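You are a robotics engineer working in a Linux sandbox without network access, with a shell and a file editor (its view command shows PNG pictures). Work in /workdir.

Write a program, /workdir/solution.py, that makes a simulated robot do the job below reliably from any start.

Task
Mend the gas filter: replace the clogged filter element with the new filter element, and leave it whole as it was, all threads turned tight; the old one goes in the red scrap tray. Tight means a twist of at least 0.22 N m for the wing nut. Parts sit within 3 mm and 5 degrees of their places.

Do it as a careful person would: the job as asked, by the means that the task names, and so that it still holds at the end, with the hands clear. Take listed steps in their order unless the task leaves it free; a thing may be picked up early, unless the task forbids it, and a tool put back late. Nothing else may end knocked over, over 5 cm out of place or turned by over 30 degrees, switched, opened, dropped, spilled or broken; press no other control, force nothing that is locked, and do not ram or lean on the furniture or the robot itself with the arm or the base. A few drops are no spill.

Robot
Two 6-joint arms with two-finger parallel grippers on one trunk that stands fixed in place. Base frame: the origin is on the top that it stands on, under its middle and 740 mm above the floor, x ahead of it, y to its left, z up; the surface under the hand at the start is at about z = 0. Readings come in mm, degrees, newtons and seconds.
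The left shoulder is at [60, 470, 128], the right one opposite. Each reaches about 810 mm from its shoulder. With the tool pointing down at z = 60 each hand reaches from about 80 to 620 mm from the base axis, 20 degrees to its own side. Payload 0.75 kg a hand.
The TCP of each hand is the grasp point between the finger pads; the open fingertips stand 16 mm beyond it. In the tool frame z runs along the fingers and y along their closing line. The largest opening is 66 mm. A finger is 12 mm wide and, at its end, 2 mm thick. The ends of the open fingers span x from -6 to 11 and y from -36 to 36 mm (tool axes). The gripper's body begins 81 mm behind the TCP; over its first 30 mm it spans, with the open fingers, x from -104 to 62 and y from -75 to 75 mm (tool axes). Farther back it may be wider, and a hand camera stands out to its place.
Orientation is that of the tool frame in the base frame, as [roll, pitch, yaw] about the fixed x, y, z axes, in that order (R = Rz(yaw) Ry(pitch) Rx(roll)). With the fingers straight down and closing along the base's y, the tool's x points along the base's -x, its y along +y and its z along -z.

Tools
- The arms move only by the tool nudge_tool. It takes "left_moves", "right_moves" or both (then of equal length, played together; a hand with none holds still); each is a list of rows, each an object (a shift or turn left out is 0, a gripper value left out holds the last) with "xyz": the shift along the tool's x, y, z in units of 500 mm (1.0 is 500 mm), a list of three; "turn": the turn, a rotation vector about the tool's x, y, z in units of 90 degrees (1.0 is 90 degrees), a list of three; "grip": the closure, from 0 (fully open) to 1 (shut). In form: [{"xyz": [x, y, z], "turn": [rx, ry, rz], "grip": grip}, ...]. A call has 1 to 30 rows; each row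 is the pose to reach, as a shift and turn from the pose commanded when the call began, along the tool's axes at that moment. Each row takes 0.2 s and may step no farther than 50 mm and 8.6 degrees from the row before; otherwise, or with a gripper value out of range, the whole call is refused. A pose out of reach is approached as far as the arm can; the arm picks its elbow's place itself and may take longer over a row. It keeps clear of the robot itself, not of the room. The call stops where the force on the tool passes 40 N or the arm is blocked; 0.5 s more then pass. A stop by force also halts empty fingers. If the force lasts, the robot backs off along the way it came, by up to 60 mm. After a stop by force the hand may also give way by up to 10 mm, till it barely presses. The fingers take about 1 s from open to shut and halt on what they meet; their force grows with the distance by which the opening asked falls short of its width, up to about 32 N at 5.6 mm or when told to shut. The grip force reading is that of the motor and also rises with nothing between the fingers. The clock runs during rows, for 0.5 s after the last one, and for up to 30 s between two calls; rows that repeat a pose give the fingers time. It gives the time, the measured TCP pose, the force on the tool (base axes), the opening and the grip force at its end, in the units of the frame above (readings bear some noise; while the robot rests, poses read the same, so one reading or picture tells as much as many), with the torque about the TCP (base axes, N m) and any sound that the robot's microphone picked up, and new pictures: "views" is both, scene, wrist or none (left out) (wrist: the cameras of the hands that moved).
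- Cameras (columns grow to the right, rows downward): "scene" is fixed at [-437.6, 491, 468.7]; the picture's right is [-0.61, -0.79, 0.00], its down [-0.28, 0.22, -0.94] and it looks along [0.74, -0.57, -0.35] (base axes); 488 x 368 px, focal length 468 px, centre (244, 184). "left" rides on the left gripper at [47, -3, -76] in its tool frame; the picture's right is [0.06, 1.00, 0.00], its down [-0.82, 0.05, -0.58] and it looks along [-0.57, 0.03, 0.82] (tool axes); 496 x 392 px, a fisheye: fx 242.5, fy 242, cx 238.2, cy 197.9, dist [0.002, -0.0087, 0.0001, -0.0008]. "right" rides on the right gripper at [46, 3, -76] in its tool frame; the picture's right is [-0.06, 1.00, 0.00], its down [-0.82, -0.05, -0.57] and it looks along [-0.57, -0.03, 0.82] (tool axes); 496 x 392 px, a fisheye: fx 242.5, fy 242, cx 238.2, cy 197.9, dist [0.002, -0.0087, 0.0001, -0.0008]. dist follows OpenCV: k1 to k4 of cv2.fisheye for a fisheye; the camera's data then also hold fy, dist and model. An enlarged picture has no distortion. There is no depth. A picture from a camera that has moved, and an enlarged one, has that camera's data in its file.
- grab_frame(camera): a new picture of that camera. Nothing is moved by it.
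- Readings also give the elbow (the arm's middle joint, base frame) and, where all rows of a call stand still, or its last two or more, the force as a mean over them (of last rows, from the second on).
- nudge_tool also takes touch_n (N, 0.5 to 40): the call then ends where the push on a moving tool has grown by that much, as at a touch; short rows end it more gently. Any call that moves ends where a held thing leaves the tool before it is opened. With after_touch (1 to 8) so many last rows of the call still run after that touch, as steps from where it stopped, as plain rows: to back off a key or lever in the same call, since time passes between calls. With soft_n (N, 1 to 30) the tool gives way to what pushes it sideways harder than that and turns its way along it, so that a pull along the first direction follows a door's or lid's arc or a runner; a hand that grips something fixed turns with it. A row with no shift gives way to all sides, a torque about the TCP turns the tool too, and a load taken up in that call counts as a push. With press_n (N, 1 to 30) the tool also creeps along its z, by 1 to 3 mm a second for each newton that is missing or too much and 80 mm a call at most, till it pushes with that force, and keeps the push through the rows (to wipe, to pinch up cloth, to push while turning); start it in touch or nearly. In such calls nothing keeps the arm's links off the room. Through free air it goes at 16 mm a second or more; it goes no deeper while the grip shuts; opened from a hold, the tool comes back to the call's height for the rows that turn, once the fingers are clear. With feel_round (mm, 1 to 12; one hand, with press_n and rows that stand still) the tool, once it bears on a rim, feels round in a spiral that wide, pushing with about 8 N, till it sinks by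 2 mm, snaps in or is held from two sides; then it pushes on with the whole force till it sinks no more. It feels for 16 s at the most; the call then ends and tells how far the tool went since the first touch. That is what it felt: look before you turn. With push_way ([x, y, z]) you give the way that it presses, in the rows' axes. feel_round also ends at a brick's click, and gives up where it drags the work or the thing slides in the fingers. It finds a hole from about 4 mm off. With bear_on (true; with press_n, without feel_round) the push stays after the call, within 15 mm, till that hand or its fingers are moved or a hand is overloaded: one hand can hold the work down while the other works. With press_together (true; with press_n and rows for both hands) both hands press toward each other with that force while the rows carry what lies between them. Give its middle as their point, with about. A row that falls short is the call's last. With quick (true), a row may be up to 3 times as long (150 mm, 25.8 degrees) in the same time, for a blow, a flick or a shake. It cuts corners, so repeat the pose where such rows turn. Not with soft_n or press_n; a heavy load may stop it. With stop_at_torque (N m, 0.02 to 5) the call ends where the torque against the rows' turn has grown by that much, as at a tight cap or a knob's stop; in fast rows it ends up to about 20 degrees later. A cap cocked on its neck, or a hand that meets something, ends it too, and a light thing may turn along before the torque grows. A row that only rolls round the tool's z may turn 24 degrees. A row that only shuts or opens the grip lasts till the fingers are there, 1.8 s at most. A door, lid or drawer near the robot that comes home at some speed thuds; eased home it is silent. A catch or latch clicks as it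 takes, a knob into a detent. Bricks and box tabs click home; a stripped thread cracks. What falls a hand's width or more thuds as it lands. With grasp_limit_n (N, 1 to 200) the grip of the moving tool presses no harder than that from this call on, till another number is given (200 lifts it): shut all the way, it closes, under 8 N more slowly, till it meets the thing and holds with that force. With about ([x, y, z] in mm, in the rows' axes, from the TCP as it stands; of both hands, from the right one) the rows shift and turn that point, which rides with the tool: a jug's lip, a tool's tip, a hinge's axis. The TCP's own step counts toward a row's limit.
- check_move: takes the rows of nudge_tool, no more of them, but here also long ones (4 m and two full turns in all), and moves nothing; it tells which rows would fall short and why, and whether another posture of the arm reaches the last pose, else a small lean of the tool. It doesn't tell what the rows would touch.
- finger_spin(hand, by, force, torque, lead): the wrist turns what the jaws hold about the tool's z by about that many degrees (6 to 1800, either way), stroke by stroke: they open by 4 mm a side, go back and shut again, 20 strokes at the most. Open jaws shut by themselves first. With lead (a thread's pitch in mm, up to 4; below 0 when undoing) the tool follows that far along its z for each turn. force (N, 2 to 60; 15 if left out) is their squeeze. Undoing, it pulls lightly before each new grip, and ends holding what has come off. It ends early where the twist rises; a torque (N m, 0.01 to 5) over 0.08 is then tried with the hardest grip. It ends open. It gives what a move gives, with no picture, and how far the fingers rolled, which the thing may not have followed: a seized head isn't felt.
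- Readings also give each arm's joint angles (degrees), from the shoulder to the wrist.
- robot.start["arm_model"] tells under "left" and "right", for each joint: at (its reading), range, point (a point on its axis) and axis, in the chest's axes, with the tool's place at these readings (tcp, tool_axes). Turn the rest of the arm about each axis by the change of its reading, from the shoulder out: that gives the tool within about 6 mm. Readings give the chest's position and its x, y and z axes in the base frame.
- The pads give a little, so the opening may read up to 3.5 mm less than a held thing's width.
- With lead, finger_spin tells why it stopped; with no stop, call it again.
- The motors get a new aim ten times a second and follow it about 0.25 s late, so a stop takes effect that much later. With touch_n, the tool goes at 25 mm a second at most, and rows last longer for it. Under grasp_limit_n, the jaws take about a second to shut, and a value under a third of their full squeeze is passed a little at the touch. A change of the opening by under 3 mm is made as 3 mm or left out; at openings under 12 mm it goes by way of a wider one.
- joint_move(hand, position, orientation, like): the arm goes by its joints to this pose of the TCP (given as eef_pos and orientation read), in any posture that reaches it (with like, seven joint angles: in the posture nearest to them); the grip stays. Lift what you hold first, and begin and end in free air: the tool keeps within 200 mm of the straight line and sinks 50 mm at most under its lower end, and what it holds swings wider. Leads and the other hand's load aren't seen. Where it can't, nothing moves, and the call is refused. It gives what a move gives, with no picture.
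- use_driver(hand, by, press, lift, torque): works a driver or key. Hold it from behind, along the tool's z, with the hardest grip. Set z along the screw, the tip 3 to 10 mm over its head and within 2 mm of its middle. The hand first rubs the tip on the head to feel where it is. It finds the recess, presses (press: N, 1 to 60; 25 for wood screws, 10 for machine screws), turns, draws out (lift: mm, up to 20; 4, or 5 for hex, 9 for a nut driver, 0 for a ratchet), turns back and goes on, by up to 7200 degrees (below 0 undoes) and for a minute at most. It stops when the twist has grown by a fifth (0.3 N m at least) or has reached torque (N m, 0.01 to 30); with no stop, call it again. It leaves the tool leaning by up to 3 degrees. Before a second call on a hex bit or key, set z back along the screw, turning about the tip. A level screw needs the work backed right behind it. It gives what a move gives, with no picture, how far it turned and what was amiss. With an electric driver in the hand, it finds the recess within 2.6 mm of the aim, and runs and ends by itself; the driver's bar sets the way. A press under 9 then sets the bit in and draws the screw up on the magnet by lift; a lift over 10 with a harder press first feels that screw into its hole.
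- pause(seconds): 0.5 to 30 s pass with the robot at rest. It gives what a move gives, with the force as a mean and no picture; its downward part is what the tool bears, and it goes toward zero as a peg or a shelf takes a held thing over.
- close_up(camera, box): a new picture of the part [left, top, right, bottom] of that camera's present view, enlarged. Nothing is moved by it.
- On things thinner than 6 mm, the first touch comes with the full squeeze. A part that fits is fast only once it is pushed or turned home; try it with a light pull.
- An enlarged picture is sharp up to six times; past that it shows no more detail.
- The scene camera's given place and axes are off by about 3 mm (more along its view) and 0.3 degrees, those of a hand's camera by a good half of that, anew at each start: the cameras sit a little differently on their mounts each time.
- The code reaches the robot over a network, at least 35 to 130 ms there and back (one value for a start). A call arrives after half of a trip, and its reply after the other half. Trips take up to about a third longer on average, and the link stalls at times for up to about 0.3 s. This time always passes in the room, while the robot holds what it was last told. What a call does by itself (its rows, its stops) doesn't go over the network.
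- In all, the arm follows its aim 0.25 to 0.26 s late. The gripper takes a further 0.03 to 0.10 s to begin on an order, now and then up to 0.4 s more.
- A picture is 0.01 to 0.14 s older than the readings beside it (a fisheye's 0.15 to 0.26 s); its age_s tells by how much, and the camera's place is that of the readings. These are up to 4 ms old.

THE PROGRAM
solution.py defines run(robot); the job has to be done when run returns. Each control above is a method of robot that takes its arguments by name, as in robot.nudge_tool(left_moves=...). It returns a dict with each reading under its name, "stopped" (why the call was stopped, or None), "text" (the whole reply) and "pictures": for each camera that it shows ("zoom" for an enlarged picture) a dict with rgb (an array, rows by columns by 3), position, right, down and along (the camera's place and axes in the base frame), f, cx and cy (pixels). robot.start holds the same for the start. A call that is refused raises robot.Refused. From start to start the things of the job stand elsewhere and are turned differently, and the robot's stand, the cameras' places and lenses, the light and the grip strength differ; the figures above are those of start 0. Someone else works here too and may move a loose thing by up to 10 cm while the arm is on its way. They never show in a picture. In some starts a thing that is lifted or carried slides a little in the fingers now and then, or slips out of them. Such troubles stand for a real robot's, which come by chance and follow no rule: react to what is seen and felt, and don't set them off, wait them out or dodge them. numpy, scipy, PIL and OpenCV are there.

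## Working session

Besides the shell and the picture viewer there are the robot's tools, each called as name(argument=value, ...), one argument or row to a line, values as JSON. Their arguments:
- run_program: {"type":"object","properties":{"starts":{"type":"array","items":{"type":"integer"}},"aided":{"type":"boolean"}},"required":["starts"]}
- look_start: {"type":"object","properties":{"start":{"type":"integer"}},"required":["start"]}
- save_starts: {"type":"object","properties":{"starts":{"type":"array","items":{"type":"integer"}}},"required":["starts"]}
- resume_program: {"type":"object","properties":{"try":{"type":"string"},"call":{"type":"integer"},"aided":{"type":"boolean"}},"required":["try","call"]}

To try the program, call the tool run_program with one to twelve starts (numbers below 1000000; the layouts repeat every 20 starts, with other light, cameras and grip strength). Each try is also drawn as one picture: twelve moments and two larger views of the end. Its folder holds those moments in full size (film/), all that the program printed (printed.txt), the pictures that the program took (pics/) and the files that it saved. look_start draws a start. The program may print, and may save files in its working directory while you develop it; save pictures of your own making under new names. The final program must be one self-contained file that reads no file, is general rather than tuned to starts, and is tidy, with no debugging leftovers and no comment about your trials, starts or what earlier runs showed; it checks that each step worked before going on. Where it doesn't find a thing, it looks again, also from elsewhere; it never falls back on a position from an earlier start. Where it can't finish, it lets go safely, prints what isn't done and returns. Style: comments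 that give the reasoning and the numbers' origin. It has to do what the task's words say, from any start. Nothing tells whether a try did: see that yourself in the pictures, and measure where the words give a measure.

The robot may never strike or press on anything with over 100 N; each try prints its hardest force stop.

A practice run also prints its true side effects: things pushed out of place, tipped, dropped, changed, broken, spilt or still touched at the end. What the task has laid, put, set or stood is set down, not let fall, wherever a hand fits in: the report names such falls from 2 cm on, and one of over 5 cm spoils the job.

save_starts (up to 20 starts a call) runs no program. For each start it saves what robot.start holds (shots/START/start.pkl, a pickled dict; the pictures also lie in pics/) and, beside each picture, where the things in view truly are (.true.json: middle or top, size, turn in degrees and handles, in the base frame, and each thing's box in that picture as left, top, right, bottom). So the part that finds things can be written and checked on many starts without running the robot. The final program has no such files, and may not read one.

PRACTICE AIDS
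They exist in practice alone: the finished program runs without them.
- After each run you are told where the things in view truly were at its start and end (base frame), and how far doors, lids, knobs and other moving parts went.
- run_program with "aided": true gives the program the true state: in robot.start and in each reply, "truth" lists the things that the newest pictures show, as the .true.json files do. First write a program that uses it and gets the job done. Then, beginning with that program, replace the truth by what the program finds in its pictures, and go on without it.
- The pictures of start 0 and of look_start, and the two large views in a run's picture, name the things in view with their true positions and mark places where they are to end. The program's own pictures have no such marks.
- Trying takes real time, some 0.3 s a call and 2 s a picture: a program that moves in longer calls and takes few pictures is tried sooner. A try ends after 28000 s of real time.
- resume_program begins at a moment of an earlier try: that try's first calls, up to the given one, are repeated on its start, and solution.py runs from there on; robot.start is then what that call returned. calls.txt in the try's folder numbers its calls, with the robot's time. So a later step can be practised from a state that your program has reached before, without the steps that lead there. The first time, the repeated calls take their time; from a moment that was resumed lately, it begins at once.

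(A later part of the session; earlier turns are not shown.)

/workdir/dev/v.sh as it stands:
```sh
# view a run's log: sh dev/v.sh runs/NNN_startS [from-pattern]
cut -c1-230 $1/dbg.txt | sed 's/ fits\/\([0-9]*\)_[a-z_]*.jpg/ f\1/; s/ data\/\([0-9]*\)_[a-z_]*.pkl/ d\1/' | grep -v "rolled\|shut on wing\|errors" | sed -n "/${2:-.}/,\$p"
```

run_program(
  starts=[10,11,12,13,14,15,16,17,18,19],
  aided=true,
)

```text
start 10: the program ran to its end; ended at 748 s after 604 calls; force stops 0; side effects: none; picture: runs/019_start10/film.png
truly, at the start (base frame, mm): new filter element middle [186.0, -286.0, 16.0], turned -115.0 degrees; filter bowl middle [270.0, -160.0, 77.0], turned -90.0 degrees; red fibre washer middle [270.0, -160.0, 101.0], turned -90.0 degrees; wing nut middle [270.0, -160.0, 112.0], turned -90.0 degrees; scrap top [157.0, 88.0, 4.0], turned -117.0 degrees; washer stand middle [330.0, -400.0, 13.0], turned -90.0 degrees
truly, at the end (base frame, mm): filter bowl middle [270.0, -159.0, 77.0], turned 88.0 degrees; red fibre washer middle [270.0, -159.0, 101.0], turned -88.0 degrees; wing nut middle [270.0, -160.0, 112.0], turned 23.0 degrees; clogged filter element middle [157.0, 89.0, 20.0], turned -99.0 degrees; scrap top [157.0, 88.0, 4.0], turned -117.0 degrees; washer stand middle [331.0, -399.0, 13.0], turned -90.0 degrees; leaflet middle [493.0, -44.0, 133.0], turned -100.0 degrees; red scrap tray middle [157.0, 88.0, 15.0], turned -117.0 degrees
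done

start 11: the program ran to its end; ended at 802 s after 624 calls; force stops 0; side effects: none; picture: runs/019_start11/film.png
truly, at the start (base frame, mm): new filter element middle [72.0, -127.0, 16.0], turned 34.0 degrees; filter bowl middle [270.0, -60.0, 77.0], turned -90.0 degrees; red fibre washer middle [270.0, -60.0, 101.0], turned -90.0 degrees; wing nut middle [270.0, -60.0, 112.0], turned -90.0 degrees; scrap top [175.0, 186.0, 4.0], turned -91.0 degrees; red scrap tray middle [175.0, 186.0, 15.0], turned -91.0 degrees; leaflet middle [530.0, -71.0, 133.0], turned -84.0 degrees; washer stand middle [330.0, -300.0, 13.0], turned -90.0 degrees
truly, at the end (base frame, mm): new filter element middle [271.0, -60.0, 70.0], turned 34.0 degrees; filter bowl middle [271.0, -60.0, 77.0], turned -90.0 degrees; red fibre washer middle [271.0, -59.0, 101.0], turned -91.0 degrees; wing nut middle [270.0, -60.0, 112.0], turned 180.0 degrees; clogged filter element middle [175.0, 187.0, 20.0], turned -167.0 degrees; scrap top [175.0, 186.0, 4.0], turned -91.0 degrees; washer stand middle [330.0, -300.0, 13.0], turned -90.0 degrees; leaflet middle [530.0, -71.0, 133.0], turned -84.0 degrees; red scrap tray middle [175.0, 186.0, 15.0], turned -91.0 degrees
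done

start 12: the program ran to its end; ended at 727 s after 585 calls; force stops 0; side effects: none; picture: runs/019_start12/film.png
truly, at the start (base frame, mm): new filter element middle [264.0, -180.0, 16.0], turned 39.0 degrees; filter bowl middle [170.0, -160.0, 77.0], turned -90.0 degrees; red fibre washer middle [170.0, -160.0, 101.0], turned -90.0 degrees; wing nut middle [170.0, -160.0, 112.0], turned -90.0 degrees; scrap top [126.0, 131.0, 4.0], turned -76.0 degrees; leaflet middle [446.0, -144.0, 133.0], turned -103.0 degrees; washer stand middle [230.0, -400.0, 13.0], turned -90.0 degrees; pipe tee middle [561.0, 400.0, 24.0], turned -65.0 degrees
truly, at the end (base frame, mm): new filter element middle [170.0, -160.0, 70.0], turned -47.0 degrees; filter bowl middle [170.0, -160.0, 77.0], turned -115.0 degrees; red fibre washer middle [171.0, -161.0, 101.0], turned -91.0 degrees; wing nut middle [170.0, -160.0, 112.0], turned 37.0 degrees; clogged filter element middle [128.0, 134.0, 20.0], turned 67.0 degrees; scrap top [126.0, 131.0, 4.0], turned -76.0 degrees; washer stand middle [229.0, -400.0, 13.0], turned -90.0 degrees; leaflet middle [446.0, -144.0, 133.0], turned -103.0 degrees; pipe tee middle [561.0, 400.0, 24.0], turned -65.0 degrees; red scrap tray middle [126.0, 131.0, 15.0], turned -76.0 degrees
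done

start 13: the program ran to its end; ended at 759 s after 648 calls; force stops 0; side effects: none; picture: runs/019_start13/film.png
truly, at the start (base frame, mm): new filter element middle [366.0, -23.0, 16.0], turned -163.0 degrees; filter bowl middle [270.0, -60.0, 77.0], turned -90.0 degrees; red fibre washer middle [270.0, -60.0, 101.0], turned -90.0 degrees; wing nut middle [270.0, -60.0, 112.0], turned -90.0 degrees; scrap top [212.0, 194.0, 4.0], turned -123.0 degrees; red scrap tray middle [212.0, 194.0, 15.0], turned -123.0 degrees; leaflet middle [538.0, -78.0, 133.0], turned -92.0 degrees; washer stand middle [330.0, -300.0, 13.0], turned -90.0 degrees
truly, at the end (base frame, mm): new filter element middle [270.0, -60.0, 70.0], turned -162.0 degrees; filter bowl middle [270.0, -60.0, 77.0], turned -89.0 degrees; red fibre washer middle [270.0, -61.0, 101.0], turned -90.0 degrees; wing nut middle [270.0, -60.0, 112.0], turned 27.0 degrees; clogged filter element middle [219.0, 195.0, 20.0], turned -23.0 degrees; scrap top [212.0, 194.0, 4.0], turned -123.0 degrees; washer stand middle [330.0, -301.0, 13.0], turned -90.0 degrees; leaflet middle [538.0, -78.0, 133.0], turned -92.0 degrees; red scrap tray middle [212.0, 194.0, 15.0], turned -123.0 degrees
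done

start 14: the program ran to its end; ended at 543 s after 464 calls; force stops 1, the hardest at 40 N; side effects: fv nut is still touched; picture: runs/019_start14/film.png
truly, at the start (base frame, mm): new filter element middle [227.0, -148.0, 16.0], turned -49.0 degrees; filter bowl middle [270.0, 40.0, 77.0], turned -90.0 degrees; red fibre washer middle [270.0, 40.0, 101.0], turned -90.0 degrees; wing nut middle [270.0, 40.0, 112.0], turned -90.0 degrees; scrap top [139.0, 223.0, 4.0], turned -122.0 degrees; washer stand middle [330.0, -200.0, 13.0], turned -90.0 degrees; red scrap tray middle [139.0, 223.0, 15.0], turned -122.0 degrees; leaflet middle [568.0, 137.0, 133.0], turned -73.0 degrees
truly, at the end (base frame, mm): new filter element middle [270.0, 39.0, 70.0], turned -50.0 degrees; filter bowl middle [270.0, 41.0, 77.0], turned -90.0 degrees; red fibre washer middle [270.0, 41.0, 102.0], turned -90.0 degrees; wing nut middle [270.0, 40.0, 120.0], turned 42.0 degrees; clogged filter element middle [140.0, 226.0, 20.0], turned -17.0 degrees; scrap top [139.0, 223.0, 4.0], turned -122.0 degrees; red scrap tray middle [139.0, 223.0, 15.0], turned -122.0 degrees; washer stand middle [330.0, -201.0, 13.0], turned -90.0 degrees; leaflet middle [568.0, 137.0, 133.0], turned -73.0 degrees
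FAILED Blocked('the hand met something on its way: stopped in row 3 (right hand): the force on the tool passed its limit at 40 N (the readings are from after the stop); the commanded pose is now the measured

start 15: the program ran to its end; ended at 726 s after 586 calls; force stops 0; side effects: none; picture: runs/019_start15/film.png
truly, at the start (base frame, mm): new filter element middle [145.0, -307.0, 16.0], turned -49.0 degrees; filter bowl middle [220.0, -160.0, 77.0], turned -90.0 degrees; red fibre washer middle [220.0, -160.0, 101.0], turned -90.0 degrees; wing nut middle [220.0, -160.0, 112.0], turned -90.0 degrees; scrap top [203.0, 117.0, 4.0], turned -124.0 degrees; washer stand middle [280.0, -400.0, 13.0], turned -90.0 degrees; leaflet middle [517.0, -107.0, 133.0], turned -81.0 degrees; pipe tee middle [611.0, 400.0, 24.0], turned -65.0 degrees
truly, at the end (base frame, mm): filter bowl middle [220.0, -160.0, 77.0], turned -85.0 degrees; red fibre washer middle [220.0, -160.0, 101.0], turned -90.0 degrees; wing nut middle [220.0, -160.0, 112.0], turned -178.0 degrees; clogged filter element middle [204.0, 118.0, 20.0], turned -82.0 degrees; scrap top [203.0, 117.0, 4.0], turned -124.0 degrees; washer stand middle [278.0, -400.0, 13.0], turned -90.0 degrees; leaflet middle [517.0, -107.0, 133.0], turned -81.0 degrees; red scrap tray middle [203.0, 117.0, 15.0], turned -124.0 degrees; pipe tee middle [611.0, 400.0, 24.0], turned -65.0 degrees
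done

start 16: the program ran to its end; ended at 753 s after 605 calls; force stops 0; side effects: none; picture: runs/019_start16/film.png
truly, at the start (base frame, mm): new filter element middle [224.0, -190.0, 16.0], turned -145.0 degrees; filter bowl middle [270.0, -60.0, 77.0], turned -90.0 degrees; red fibre washer middle [270.0, -60.0, 101.0], turned -90.0 degrees; wing nut middle [270.0, -60.0, 112.0], turned -90.0 degrees; scrap top [169.0, 193.0, 4.0], turned -117.0 degrees; washer stand middle [330.0, -300.0, 13.0], turned -90.0 degrees; red scrap tray middle [169.0, 193.0, 15.0], turned -117.0 degrees; leaflet middle [521.0, -48.0, 133.0], turned -99.0 degrees
truly, at the end (base frame, mm): new filter element middle [270.0, -60.0, 70.0], turned -76.0 degrees; filter bowl middle [270.0, -60.0, 77.0], turned -90.0 degrees; red fibre washer middle [270.0, -60.0, 101.0], turned -111.0 degrees; wing nut middle [270.0, -60.0, 112.0], turned 168.0 degrees; clogged filter element middle [171.0, 194.0, 20.0], turned -16.0 degrees; scrap top [169.0, 193.0, 4.0], turned -117.0 degrees; washer stand middle [327.0, -301.0, 13.0], turned -90.0 degrees; leaflet middle [521.0, -48.0, 133.0], turned -99.0 degrees; red scrap tray middle [169.0, 193.0, 15.0], turned -117.0 degrees
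done

start 17: the program ran to its end; ended at 758 s after 577 calls; force stops 0; side effects: none; picture: runs/019_start17/film.png
truly, at the start (base frame, mm): new filter element middle [107.0, -307.0, 16.0], turned 17.0 degrees; filter bowl middle [270.0, -160.0, 77.0], turned -90.0 degrees; red fibre washer middle [270.0, -160.0, 101.0], turned -90.0 degrees; wing nut middle [270.0, -160.0, 112.0], turned -90.0 degrees; scrap top [146.0, 128.0, 4.0], turned -110.0 degrees; leaflet middle [456.0, -126.0, 133.0], turned -87.0 degrees; washer stand middle [330.0, -400.0, 13.0], turned -90.0 degrees
truly, at the end (base frame, mm): filter bowl middle [270.0, -160.0, 77.0], turned -91.0 degrees; red fibre washer middle [271.0, -159.0, 101.0], turned -91.0 degrees; wing nut middle [270.0, -160.0, 112.0], turned 175.0 degrees; clogged filter element middle [145.0, 128.0, 20.0], turned -159.0 degrees; scrap top [146.0, 128.0, 4.0], turned -110.0 degrees; leaflet middle [456.0, -126.0, 133.0], turned -87.0 degrees; washer stand middle [330.0, -399.0, 13.0], turned -90.0 degrees; red scrap tray middle [146.0, 128.0, 15.0], turned -110.0 degrees
done

start 18: the program ran to its end; ended at 798 s after 654 calls; force stops 0; side effects: none; picture: runs/019_start18/film.png
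truly, at the start (base frame, mm): new filter element middle [321.0, -61.0, 16.0], turned -103.0 degrees; filter bowl middle [220.0, -110.0, 77.0], turned -90.0 degrees; red fibre washer middle [220.0, -110.0, 101.0], turned -90.0 degrees; wing nut middle [220.0, -110.0, 112.0], turned -90.0 degrees; scrap top [117.0, 151.0, 4.0], turned -60.0 degrees; leaflet middle [518.0, -42.0, 133.0], turned -108.0 degrees; washer stand middle [280.0, -350.0, 13.0], turned -90.0 degrees; red scrap tray middle [117.0, 151.0, 15.0], turned -60.0 degrees
truly, at the end (base frame, mm): new filter element middle [220.0, -109.0, 70.0], turned -149.0 degrees; filter bowl middle [220.0, -109.0, 77.0], turned -106.0 degrees; red fibre washer middle [220.0, -111.0, 101.0], turned -69.0 degrees; wing nut middle [220.0, -110.0, 112.0], turned 38.0 degrees; clogged filter element middle [120.0, 152.0, 20.0], turned -88.0 degrees; scrap top [117.0, 151.0, 4.0], turned -60.0 degrees; washer stand middle [279.0, -350.0, 13.0], turned -90.0 degrees; leaflet middle [518.0, -42.0, 133.0], turned -108.0 degrees; red scrap tray middle [117.0, 151.0, 15.0], turned -60.0 degrees; pipe tee middle [611.0, 450.0, 24.0], turned -65.0 degrees
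done

start 19: the program ran to its end; ended at 647 s after 539 calls; force stops 0; side effects: none; picture: runs/019_start19/film.png
truly, at the start (base frame, mm): new filter element middle [211.0, -302.0, 16.0], turned 105.0 degrees; filter bowl middle [220.0, -160.0, 77.0], turned -90.0 degrees; red fibre washer middle [220.0, -160.0, 101.0], turned -90.0 degrees; wing nut middle [220.0, -160.0, 112.0], turned -90.0 degrees; scrap top [131.0, 130.0, 4.0], turned -118.0 degrees; washer stand middle [280.0, -400.0, 13.0], turned -90.0 degrees; pipe tee middle [611.0, 400.0, 24.0], turned -65.0 degrees; leaflet middle [533.0, -38.0, 133.0], turned -70.0 degrees
truly, at the end (base frame, mm): filter bowl middle [220.0, -160.0, 77.0], turned -90.0 degrees; red fibre washer middle [221.0, -160.0, 101.0], turned -91.0 degrees; wing nut middle [220.0, -160.0, 112.0], turned 20.0 degrees; clogged filter element middle [134.0, 132.0, 20.0], turned -159.0 degrees; scrap top [131.0, 130.0, 4.0], turned -118.0 degrees; washer stand middle [280.0, -400.0, 13.0], turned -90.0 degrees; pipe tee middle [611.0, 400.0, 24.0], turned -65.0 degrees; leaflet middle [533.0, -38.0, 133.0], turned -70.0 degrees; red scrap tray middle [131.0, 130.0, 15.0], turned -118.0 degrees
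done
```

```bash
cd /workdir; sh dev/v.sh runs/019_start14 "wing nut screw_on" | grep -v "^    [~^]*$" | head -30; grep -h "over stud\|pressed\|turned\|idle" runs/019_start*/dbg.txt | cut -c1-200; for s in 10 11 12 13 15 16 17 18 19; do grep "tighter" runs/019_start$s/dbg.txt | sed 's/.*T \[ *[-0-9.]* *[-0-9.]* *\([-0-9.]*\) *\] w \([0-9.]*\).*/\1(\2)/' | tr '\n' ' '; echo; done
```

```text
[428] ===== wing nut screw_on 
[436]   wings 112.5 38.2 13.32 
[436] measure wing nut [138.82  35.53  -0.07 112.04] [ 0.37  0.67 -0.12] [49 29 17 18] [0.74 1.   0.71 0.69] [0.14 0.03 0.65 0.19] f080 d081
[436] best_yaw 89.54 [-12   0   0   0] 
[442]   wings 112.5 37.97 16.89 
[442] measure wing nut [138.19  34.73   0.05 111.65] [-0.63 -0.8   0.12] [49 31 26 18] [0.71 1.   0.84 0.75] [0.03 0.14 0.37 0.16] f082 d083
[449]     [ 0.62 -0.07 -0.29 -0.27 -0.1  -0.93] [32 37 29 21] [ 0.27 -0.13  0.25 -0.21  0.8  -0.35] [31 37 31 27] 
[449] grip wing nut [ 0.62 -0.07 -0.29 -0.27 -0.1  -0.93] origin [ 3.09 -0.03 17.64] [32 37 29 21] [0.38 1.   0.76 0.72] [0.15 0.03 0.28 0.19 0.22 0.16] f084 d085
[458] sight [ 0.04  0.96 -0.02  0.55 -0.26 -0.05] [189  25  10  19  27   7   0  14  17] [0.16 0.21 0.13 0.08 0.07 0.04] f086
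[460]     [-0.05  0.    0.13  0.09 -0.26 -0.44] [19 34 33 24] [-0.3  -0.04  0.62 -0.07 -0.93 -0.68] [20 34 33 27] 
[460] grip wing nut [-0.05  0.    0.13  0.09 -0.26 -0.44] origin [ 3.   -0.04 17.77] [19 34 33 24] [0.23 0.92 0.87 0.83] [0.2  0.04 0.37 0.2  0.27 0.16] f087 d088
[462]   >> nudge_tool stopped in row 3 (right hand): the force on the tool passed its limit at 40 N (the readings are from after the stop); the commanded pose is now the measured one ['stopped in row 3 (right hand): the force on t
[462] Traceback (most recent call last):
  File "solution.py", line 1343, in run
    job.mend()
  File "solution.py", line 1278, in mend
    deliver()
  File "solution.py", line 1247, in screw_on
    self.start_thread()
  File "solution.py", line 1231, in start_thread
    hand.go(pos, axes, within=0.6, z_within=1.5, pace=4)
  File "solution.py", line 574, in go
    raise Blocked('the hand met something on its way: ' + stopped)
<run_path>.Blocked: the hand met something on its way: stopped in row 3 (right hand): the force on the tool passed its limit at 40 N (the readings are from after the stop); the commanded pose is now the measured one
 
[464]       truth wing nut [270.0, 40.0, 120.0] yaw 42.0 tilt 1 [110.0, 130.0] 
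[472]   over stud [ 0.39 -0.    2.3 ] 
[473]   pressed [ 0.23 -0.43  1.08] [-1.3 -1.7 14.8] [-0.38  0.09 -0.03] 
[476]   turned [ 0.04 -0.15  0.34] [-2.8 -5.4 12.4] [ 0.29 -0.03  0.  ] 
[559]   idle [0.09 0.06 0.13 0.12 0.05 0.06 0.05 0.04 0.05 0.1 ] left 0.39 
[491]   over stud [0.27 0.13 2.22] 
[492]   pressed [0.21 0.03 0.51] [ 0.  -1.6 10.2] [-0.16 -0.08 -0.05] 
[495]   turned [-0.15  0.25 -0.55] [ 0.5  0.4 11.6] [-0.08  0.1   0.04] 
[573]   idle [0.03 0.05 0.06 0.02 0.04 0.05 0.02 0.07 0.06 0.07] left 0.38 
[452]   over stud [-0.38 -0.3   0.71] 
[453]   pressed [-0.6  -0.39 -0.51] [-0.8  2.9  5.5] [-0.32  0.24 -0.1 ] 
[456]   turned [ 0.39 -0.58 -1.13] [-0.7  2.2  4.4] [ 0.12 -0.02  0.04] 
[540]   idle [0.08 0.06 0.05 0.06 0.07 0.04 0.08 0.13 0.08 0.07] left 0.38 
[517]   over stud [ 0.56 -0.06  1.69] 
[518]   pressed [0.37 0.1  0.22] [ 3.2  4.6 12.8] [-0.42  0.13  0.05] 
[521]   turned [ 0.07  0.24 -0.99] [ 2.4  1.  10. ] [-0.08  0.06  0.06] 
[603]   idle [0.09 0.1  0.1  0.06 0.03 0.08 0.1  0.05 0.07 0.08] left 0.37 
[454]   over stud [ 0.22 -0.6   2.37] 
[455]   pressed [0.13 0.13 0.17] [ 1.   0.6 12.3] [-0.33  0.14 -0.06] 
[458]   turned [-0.14  0.34 -0.94] [ 0.1 -0.7 11.7] [0.   0.   0.03] 
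[535]   idle [0.08 0.1  0.02 0.06 0.12 0.07 0.07 0.07 0.03 0.02] left 0.36 
[469]   over stud [ 0.11 -0.38  1.53] 
[470]   pressed [0.6  0.29 0.41] [1.6 2.5 7.7] [-0.24  0.14 -0.04] 
[473]   turned [-0.08  0.47 -0.75] [ 2.7  5.8 10. ] [-0.26  0.13 -0.03] 
[554]   idle [0.02 0.03 0.08 0.07 0.02 0.01 0.11 0.02 0.02 0.06] left 0.31 
[443]   over stud [-0.1   0.45  3.05] 
[444]   pressed [-0.2  -0.43 -0.86] [ 0.4  1.7 12.8] [-0.3   0.09  0.01] 
[447]   turned [ 0.11 -0.62 -1.95] [-2.3 -3.3 10.4] [ 0.24 -0.04  0.03] 
[526]   idle [0.02 0.07 0.05 0.05 0.04 0.01 0.03 0.09 0.02 0.06] left 0.37 
[526]   over stud [ 0.22 -0.2   1.98] 
[527]   pressed [0.36 0.26 0.58] [-0.7 -0.8 12.3] [-0.08  0.09 -0.06] 
[530]   turned [ 0.07  0.34 -0.8 ] [ 0.8  3.3 12.1] [-0.17 -0.02  0.05] 
[611]   idle [0.01 0.07 0.08 0.04 0.04 0.11 0.08 0.04 0.03 0.04] left 0.39 
[418]   over stud [-0.2   0.4   1.56] 
[419]   pressed [0.46 0.33 0.19] [-1.7 -1.5  8.5] [-0.15 -0.06  0.02] 
[422]   turned [-0.37  0.42 -1.03] [1.1 3.3 9.6] [-0.24 -0.03  0.1 ] 
[502]   idle [0.03 0.06 0.06 0.04 0.08 0.04 0.1  0.03 0.05 0.07] left 0.31 
0.08(13.0) 0.1(13.0) 0.11(13.0) 0.11(13.0) 0.16(13.0) 0.1(13.1) 0.19(13.1) 0.17(13.1) 0.22(13.2) 0.23(13.3) 0.2(13.4) 0.28(13.4) 0.26(13.6) 0.35(13.7) 0.36(13.8) 0.4(13.9) 0.46(13.9) 
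0.07(13.0) 0.09(13.2) 0.13(13.2) 0.1(13.2) 0.14(13.2) 0.24(13.2) 0.22(13.2) 0.16(13.2) 0.2(13.5) 0.15(13.8) 0.18(13.8) 0.16(13.8) 0.14(13.8) 0.13(13.8) 0.11(13.8) 0.04(13.8) 0.08(13.5) -0.02(13.2) -0.03(13.2) 0.04(13.2) 
0.11(12.9) 0.11(12.9) 0.15(12.9) 0.21(12.9) 0.19(13.1) 0.2(13.1) 0.17(13.1) 0.26(13.3) 0.22(13.4) 0.27(13.4) 0.32(13.6) 0.34(13.8) 0.33(13.8) 0.36(13.9) 0.39(13.9) 0.41(13.9) 0.46(13.9) 
0.13(13.0) 0.09(13.0) 0.16(13.0) 0.19(13.2) 0.2(13.2) 0.17(13.2) 0.24(13.2) 0.19(13.3) 0.23(13.4) 0.23(13.6) 0.23(13.7) 0.35(13.7) 0.38(13.7) 0.39(13.9) 0.38(13.9) 0.48(13.9) 
0.15(12.9) 0.16(13.2) 0.19(13.2) 0.2(13.2) 0.23(13.2) 0.19(13.4) 0.18(13.4) 0.18(13.7) 0.14(13.7) 0.13(13.7) 0.19(13.7) 0.12(13.7) 0.12(13.7) 0.04(13.7) 0.06(13.4) 0.01(13.2) -0.01(13.2) 0.03(12.9) 0.14(12.9) 0.17(12.9) 
0.18(12.8) 0.18(13.2) 0.13(13.2) 0.28(13.2) 0.16(13.2) 0.26(13.6) 0.13(13.6) 0.1(13.6) 0.08(13.6) 0.1(13.6) 0.06(13.6) 0.03(13.6) 0.01(13.6) 0.(13.6) -0.07(13.2) 0.(13.2) 0.04(12.8) 0.1(12.8) 0.19(13.2) 0.26(13.2) 
0.1(13.0) 0.15(13.0) 0.1(13.0) 0.2(13.2) 0.22(13.2) 0.18(13.2) 0.16(13.2) 0.14(13.6) 0.23(13.6) 0.24(13.6) 0.14(13.8) 0.14(13.8) 0.08(13.8) 0.11(13.8) 0.(13.6) 0.05(13.6) 0.01(13.4) -0.03(13.2) 0.(13.0) 0.13(13.0) 
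0.1(13.0) 0.08(13.0) 0.11(13.0) 0.14(13.0) 0.19(13.0) 0.16(13.0) 0.16(13.0) 0.19(13.0) 0.27(13.2) 0.24(13.3) 0.25(13.3) 0.33(13.5) 0.31(13.7) 0.39(13.7) 0.41(13.8) 0.43(13.9) 
0.11(12.8) 0.22(12.8) 0.19(13.2) 0.24(13.2) 0.26(13.2) 0.31(13.2) 0.3(13.2) 0.34(13.6) 0.32(13.6) 0.36(13.6) 0.37(13.6) 0.4(13.6) 0.48(14.0) 
```

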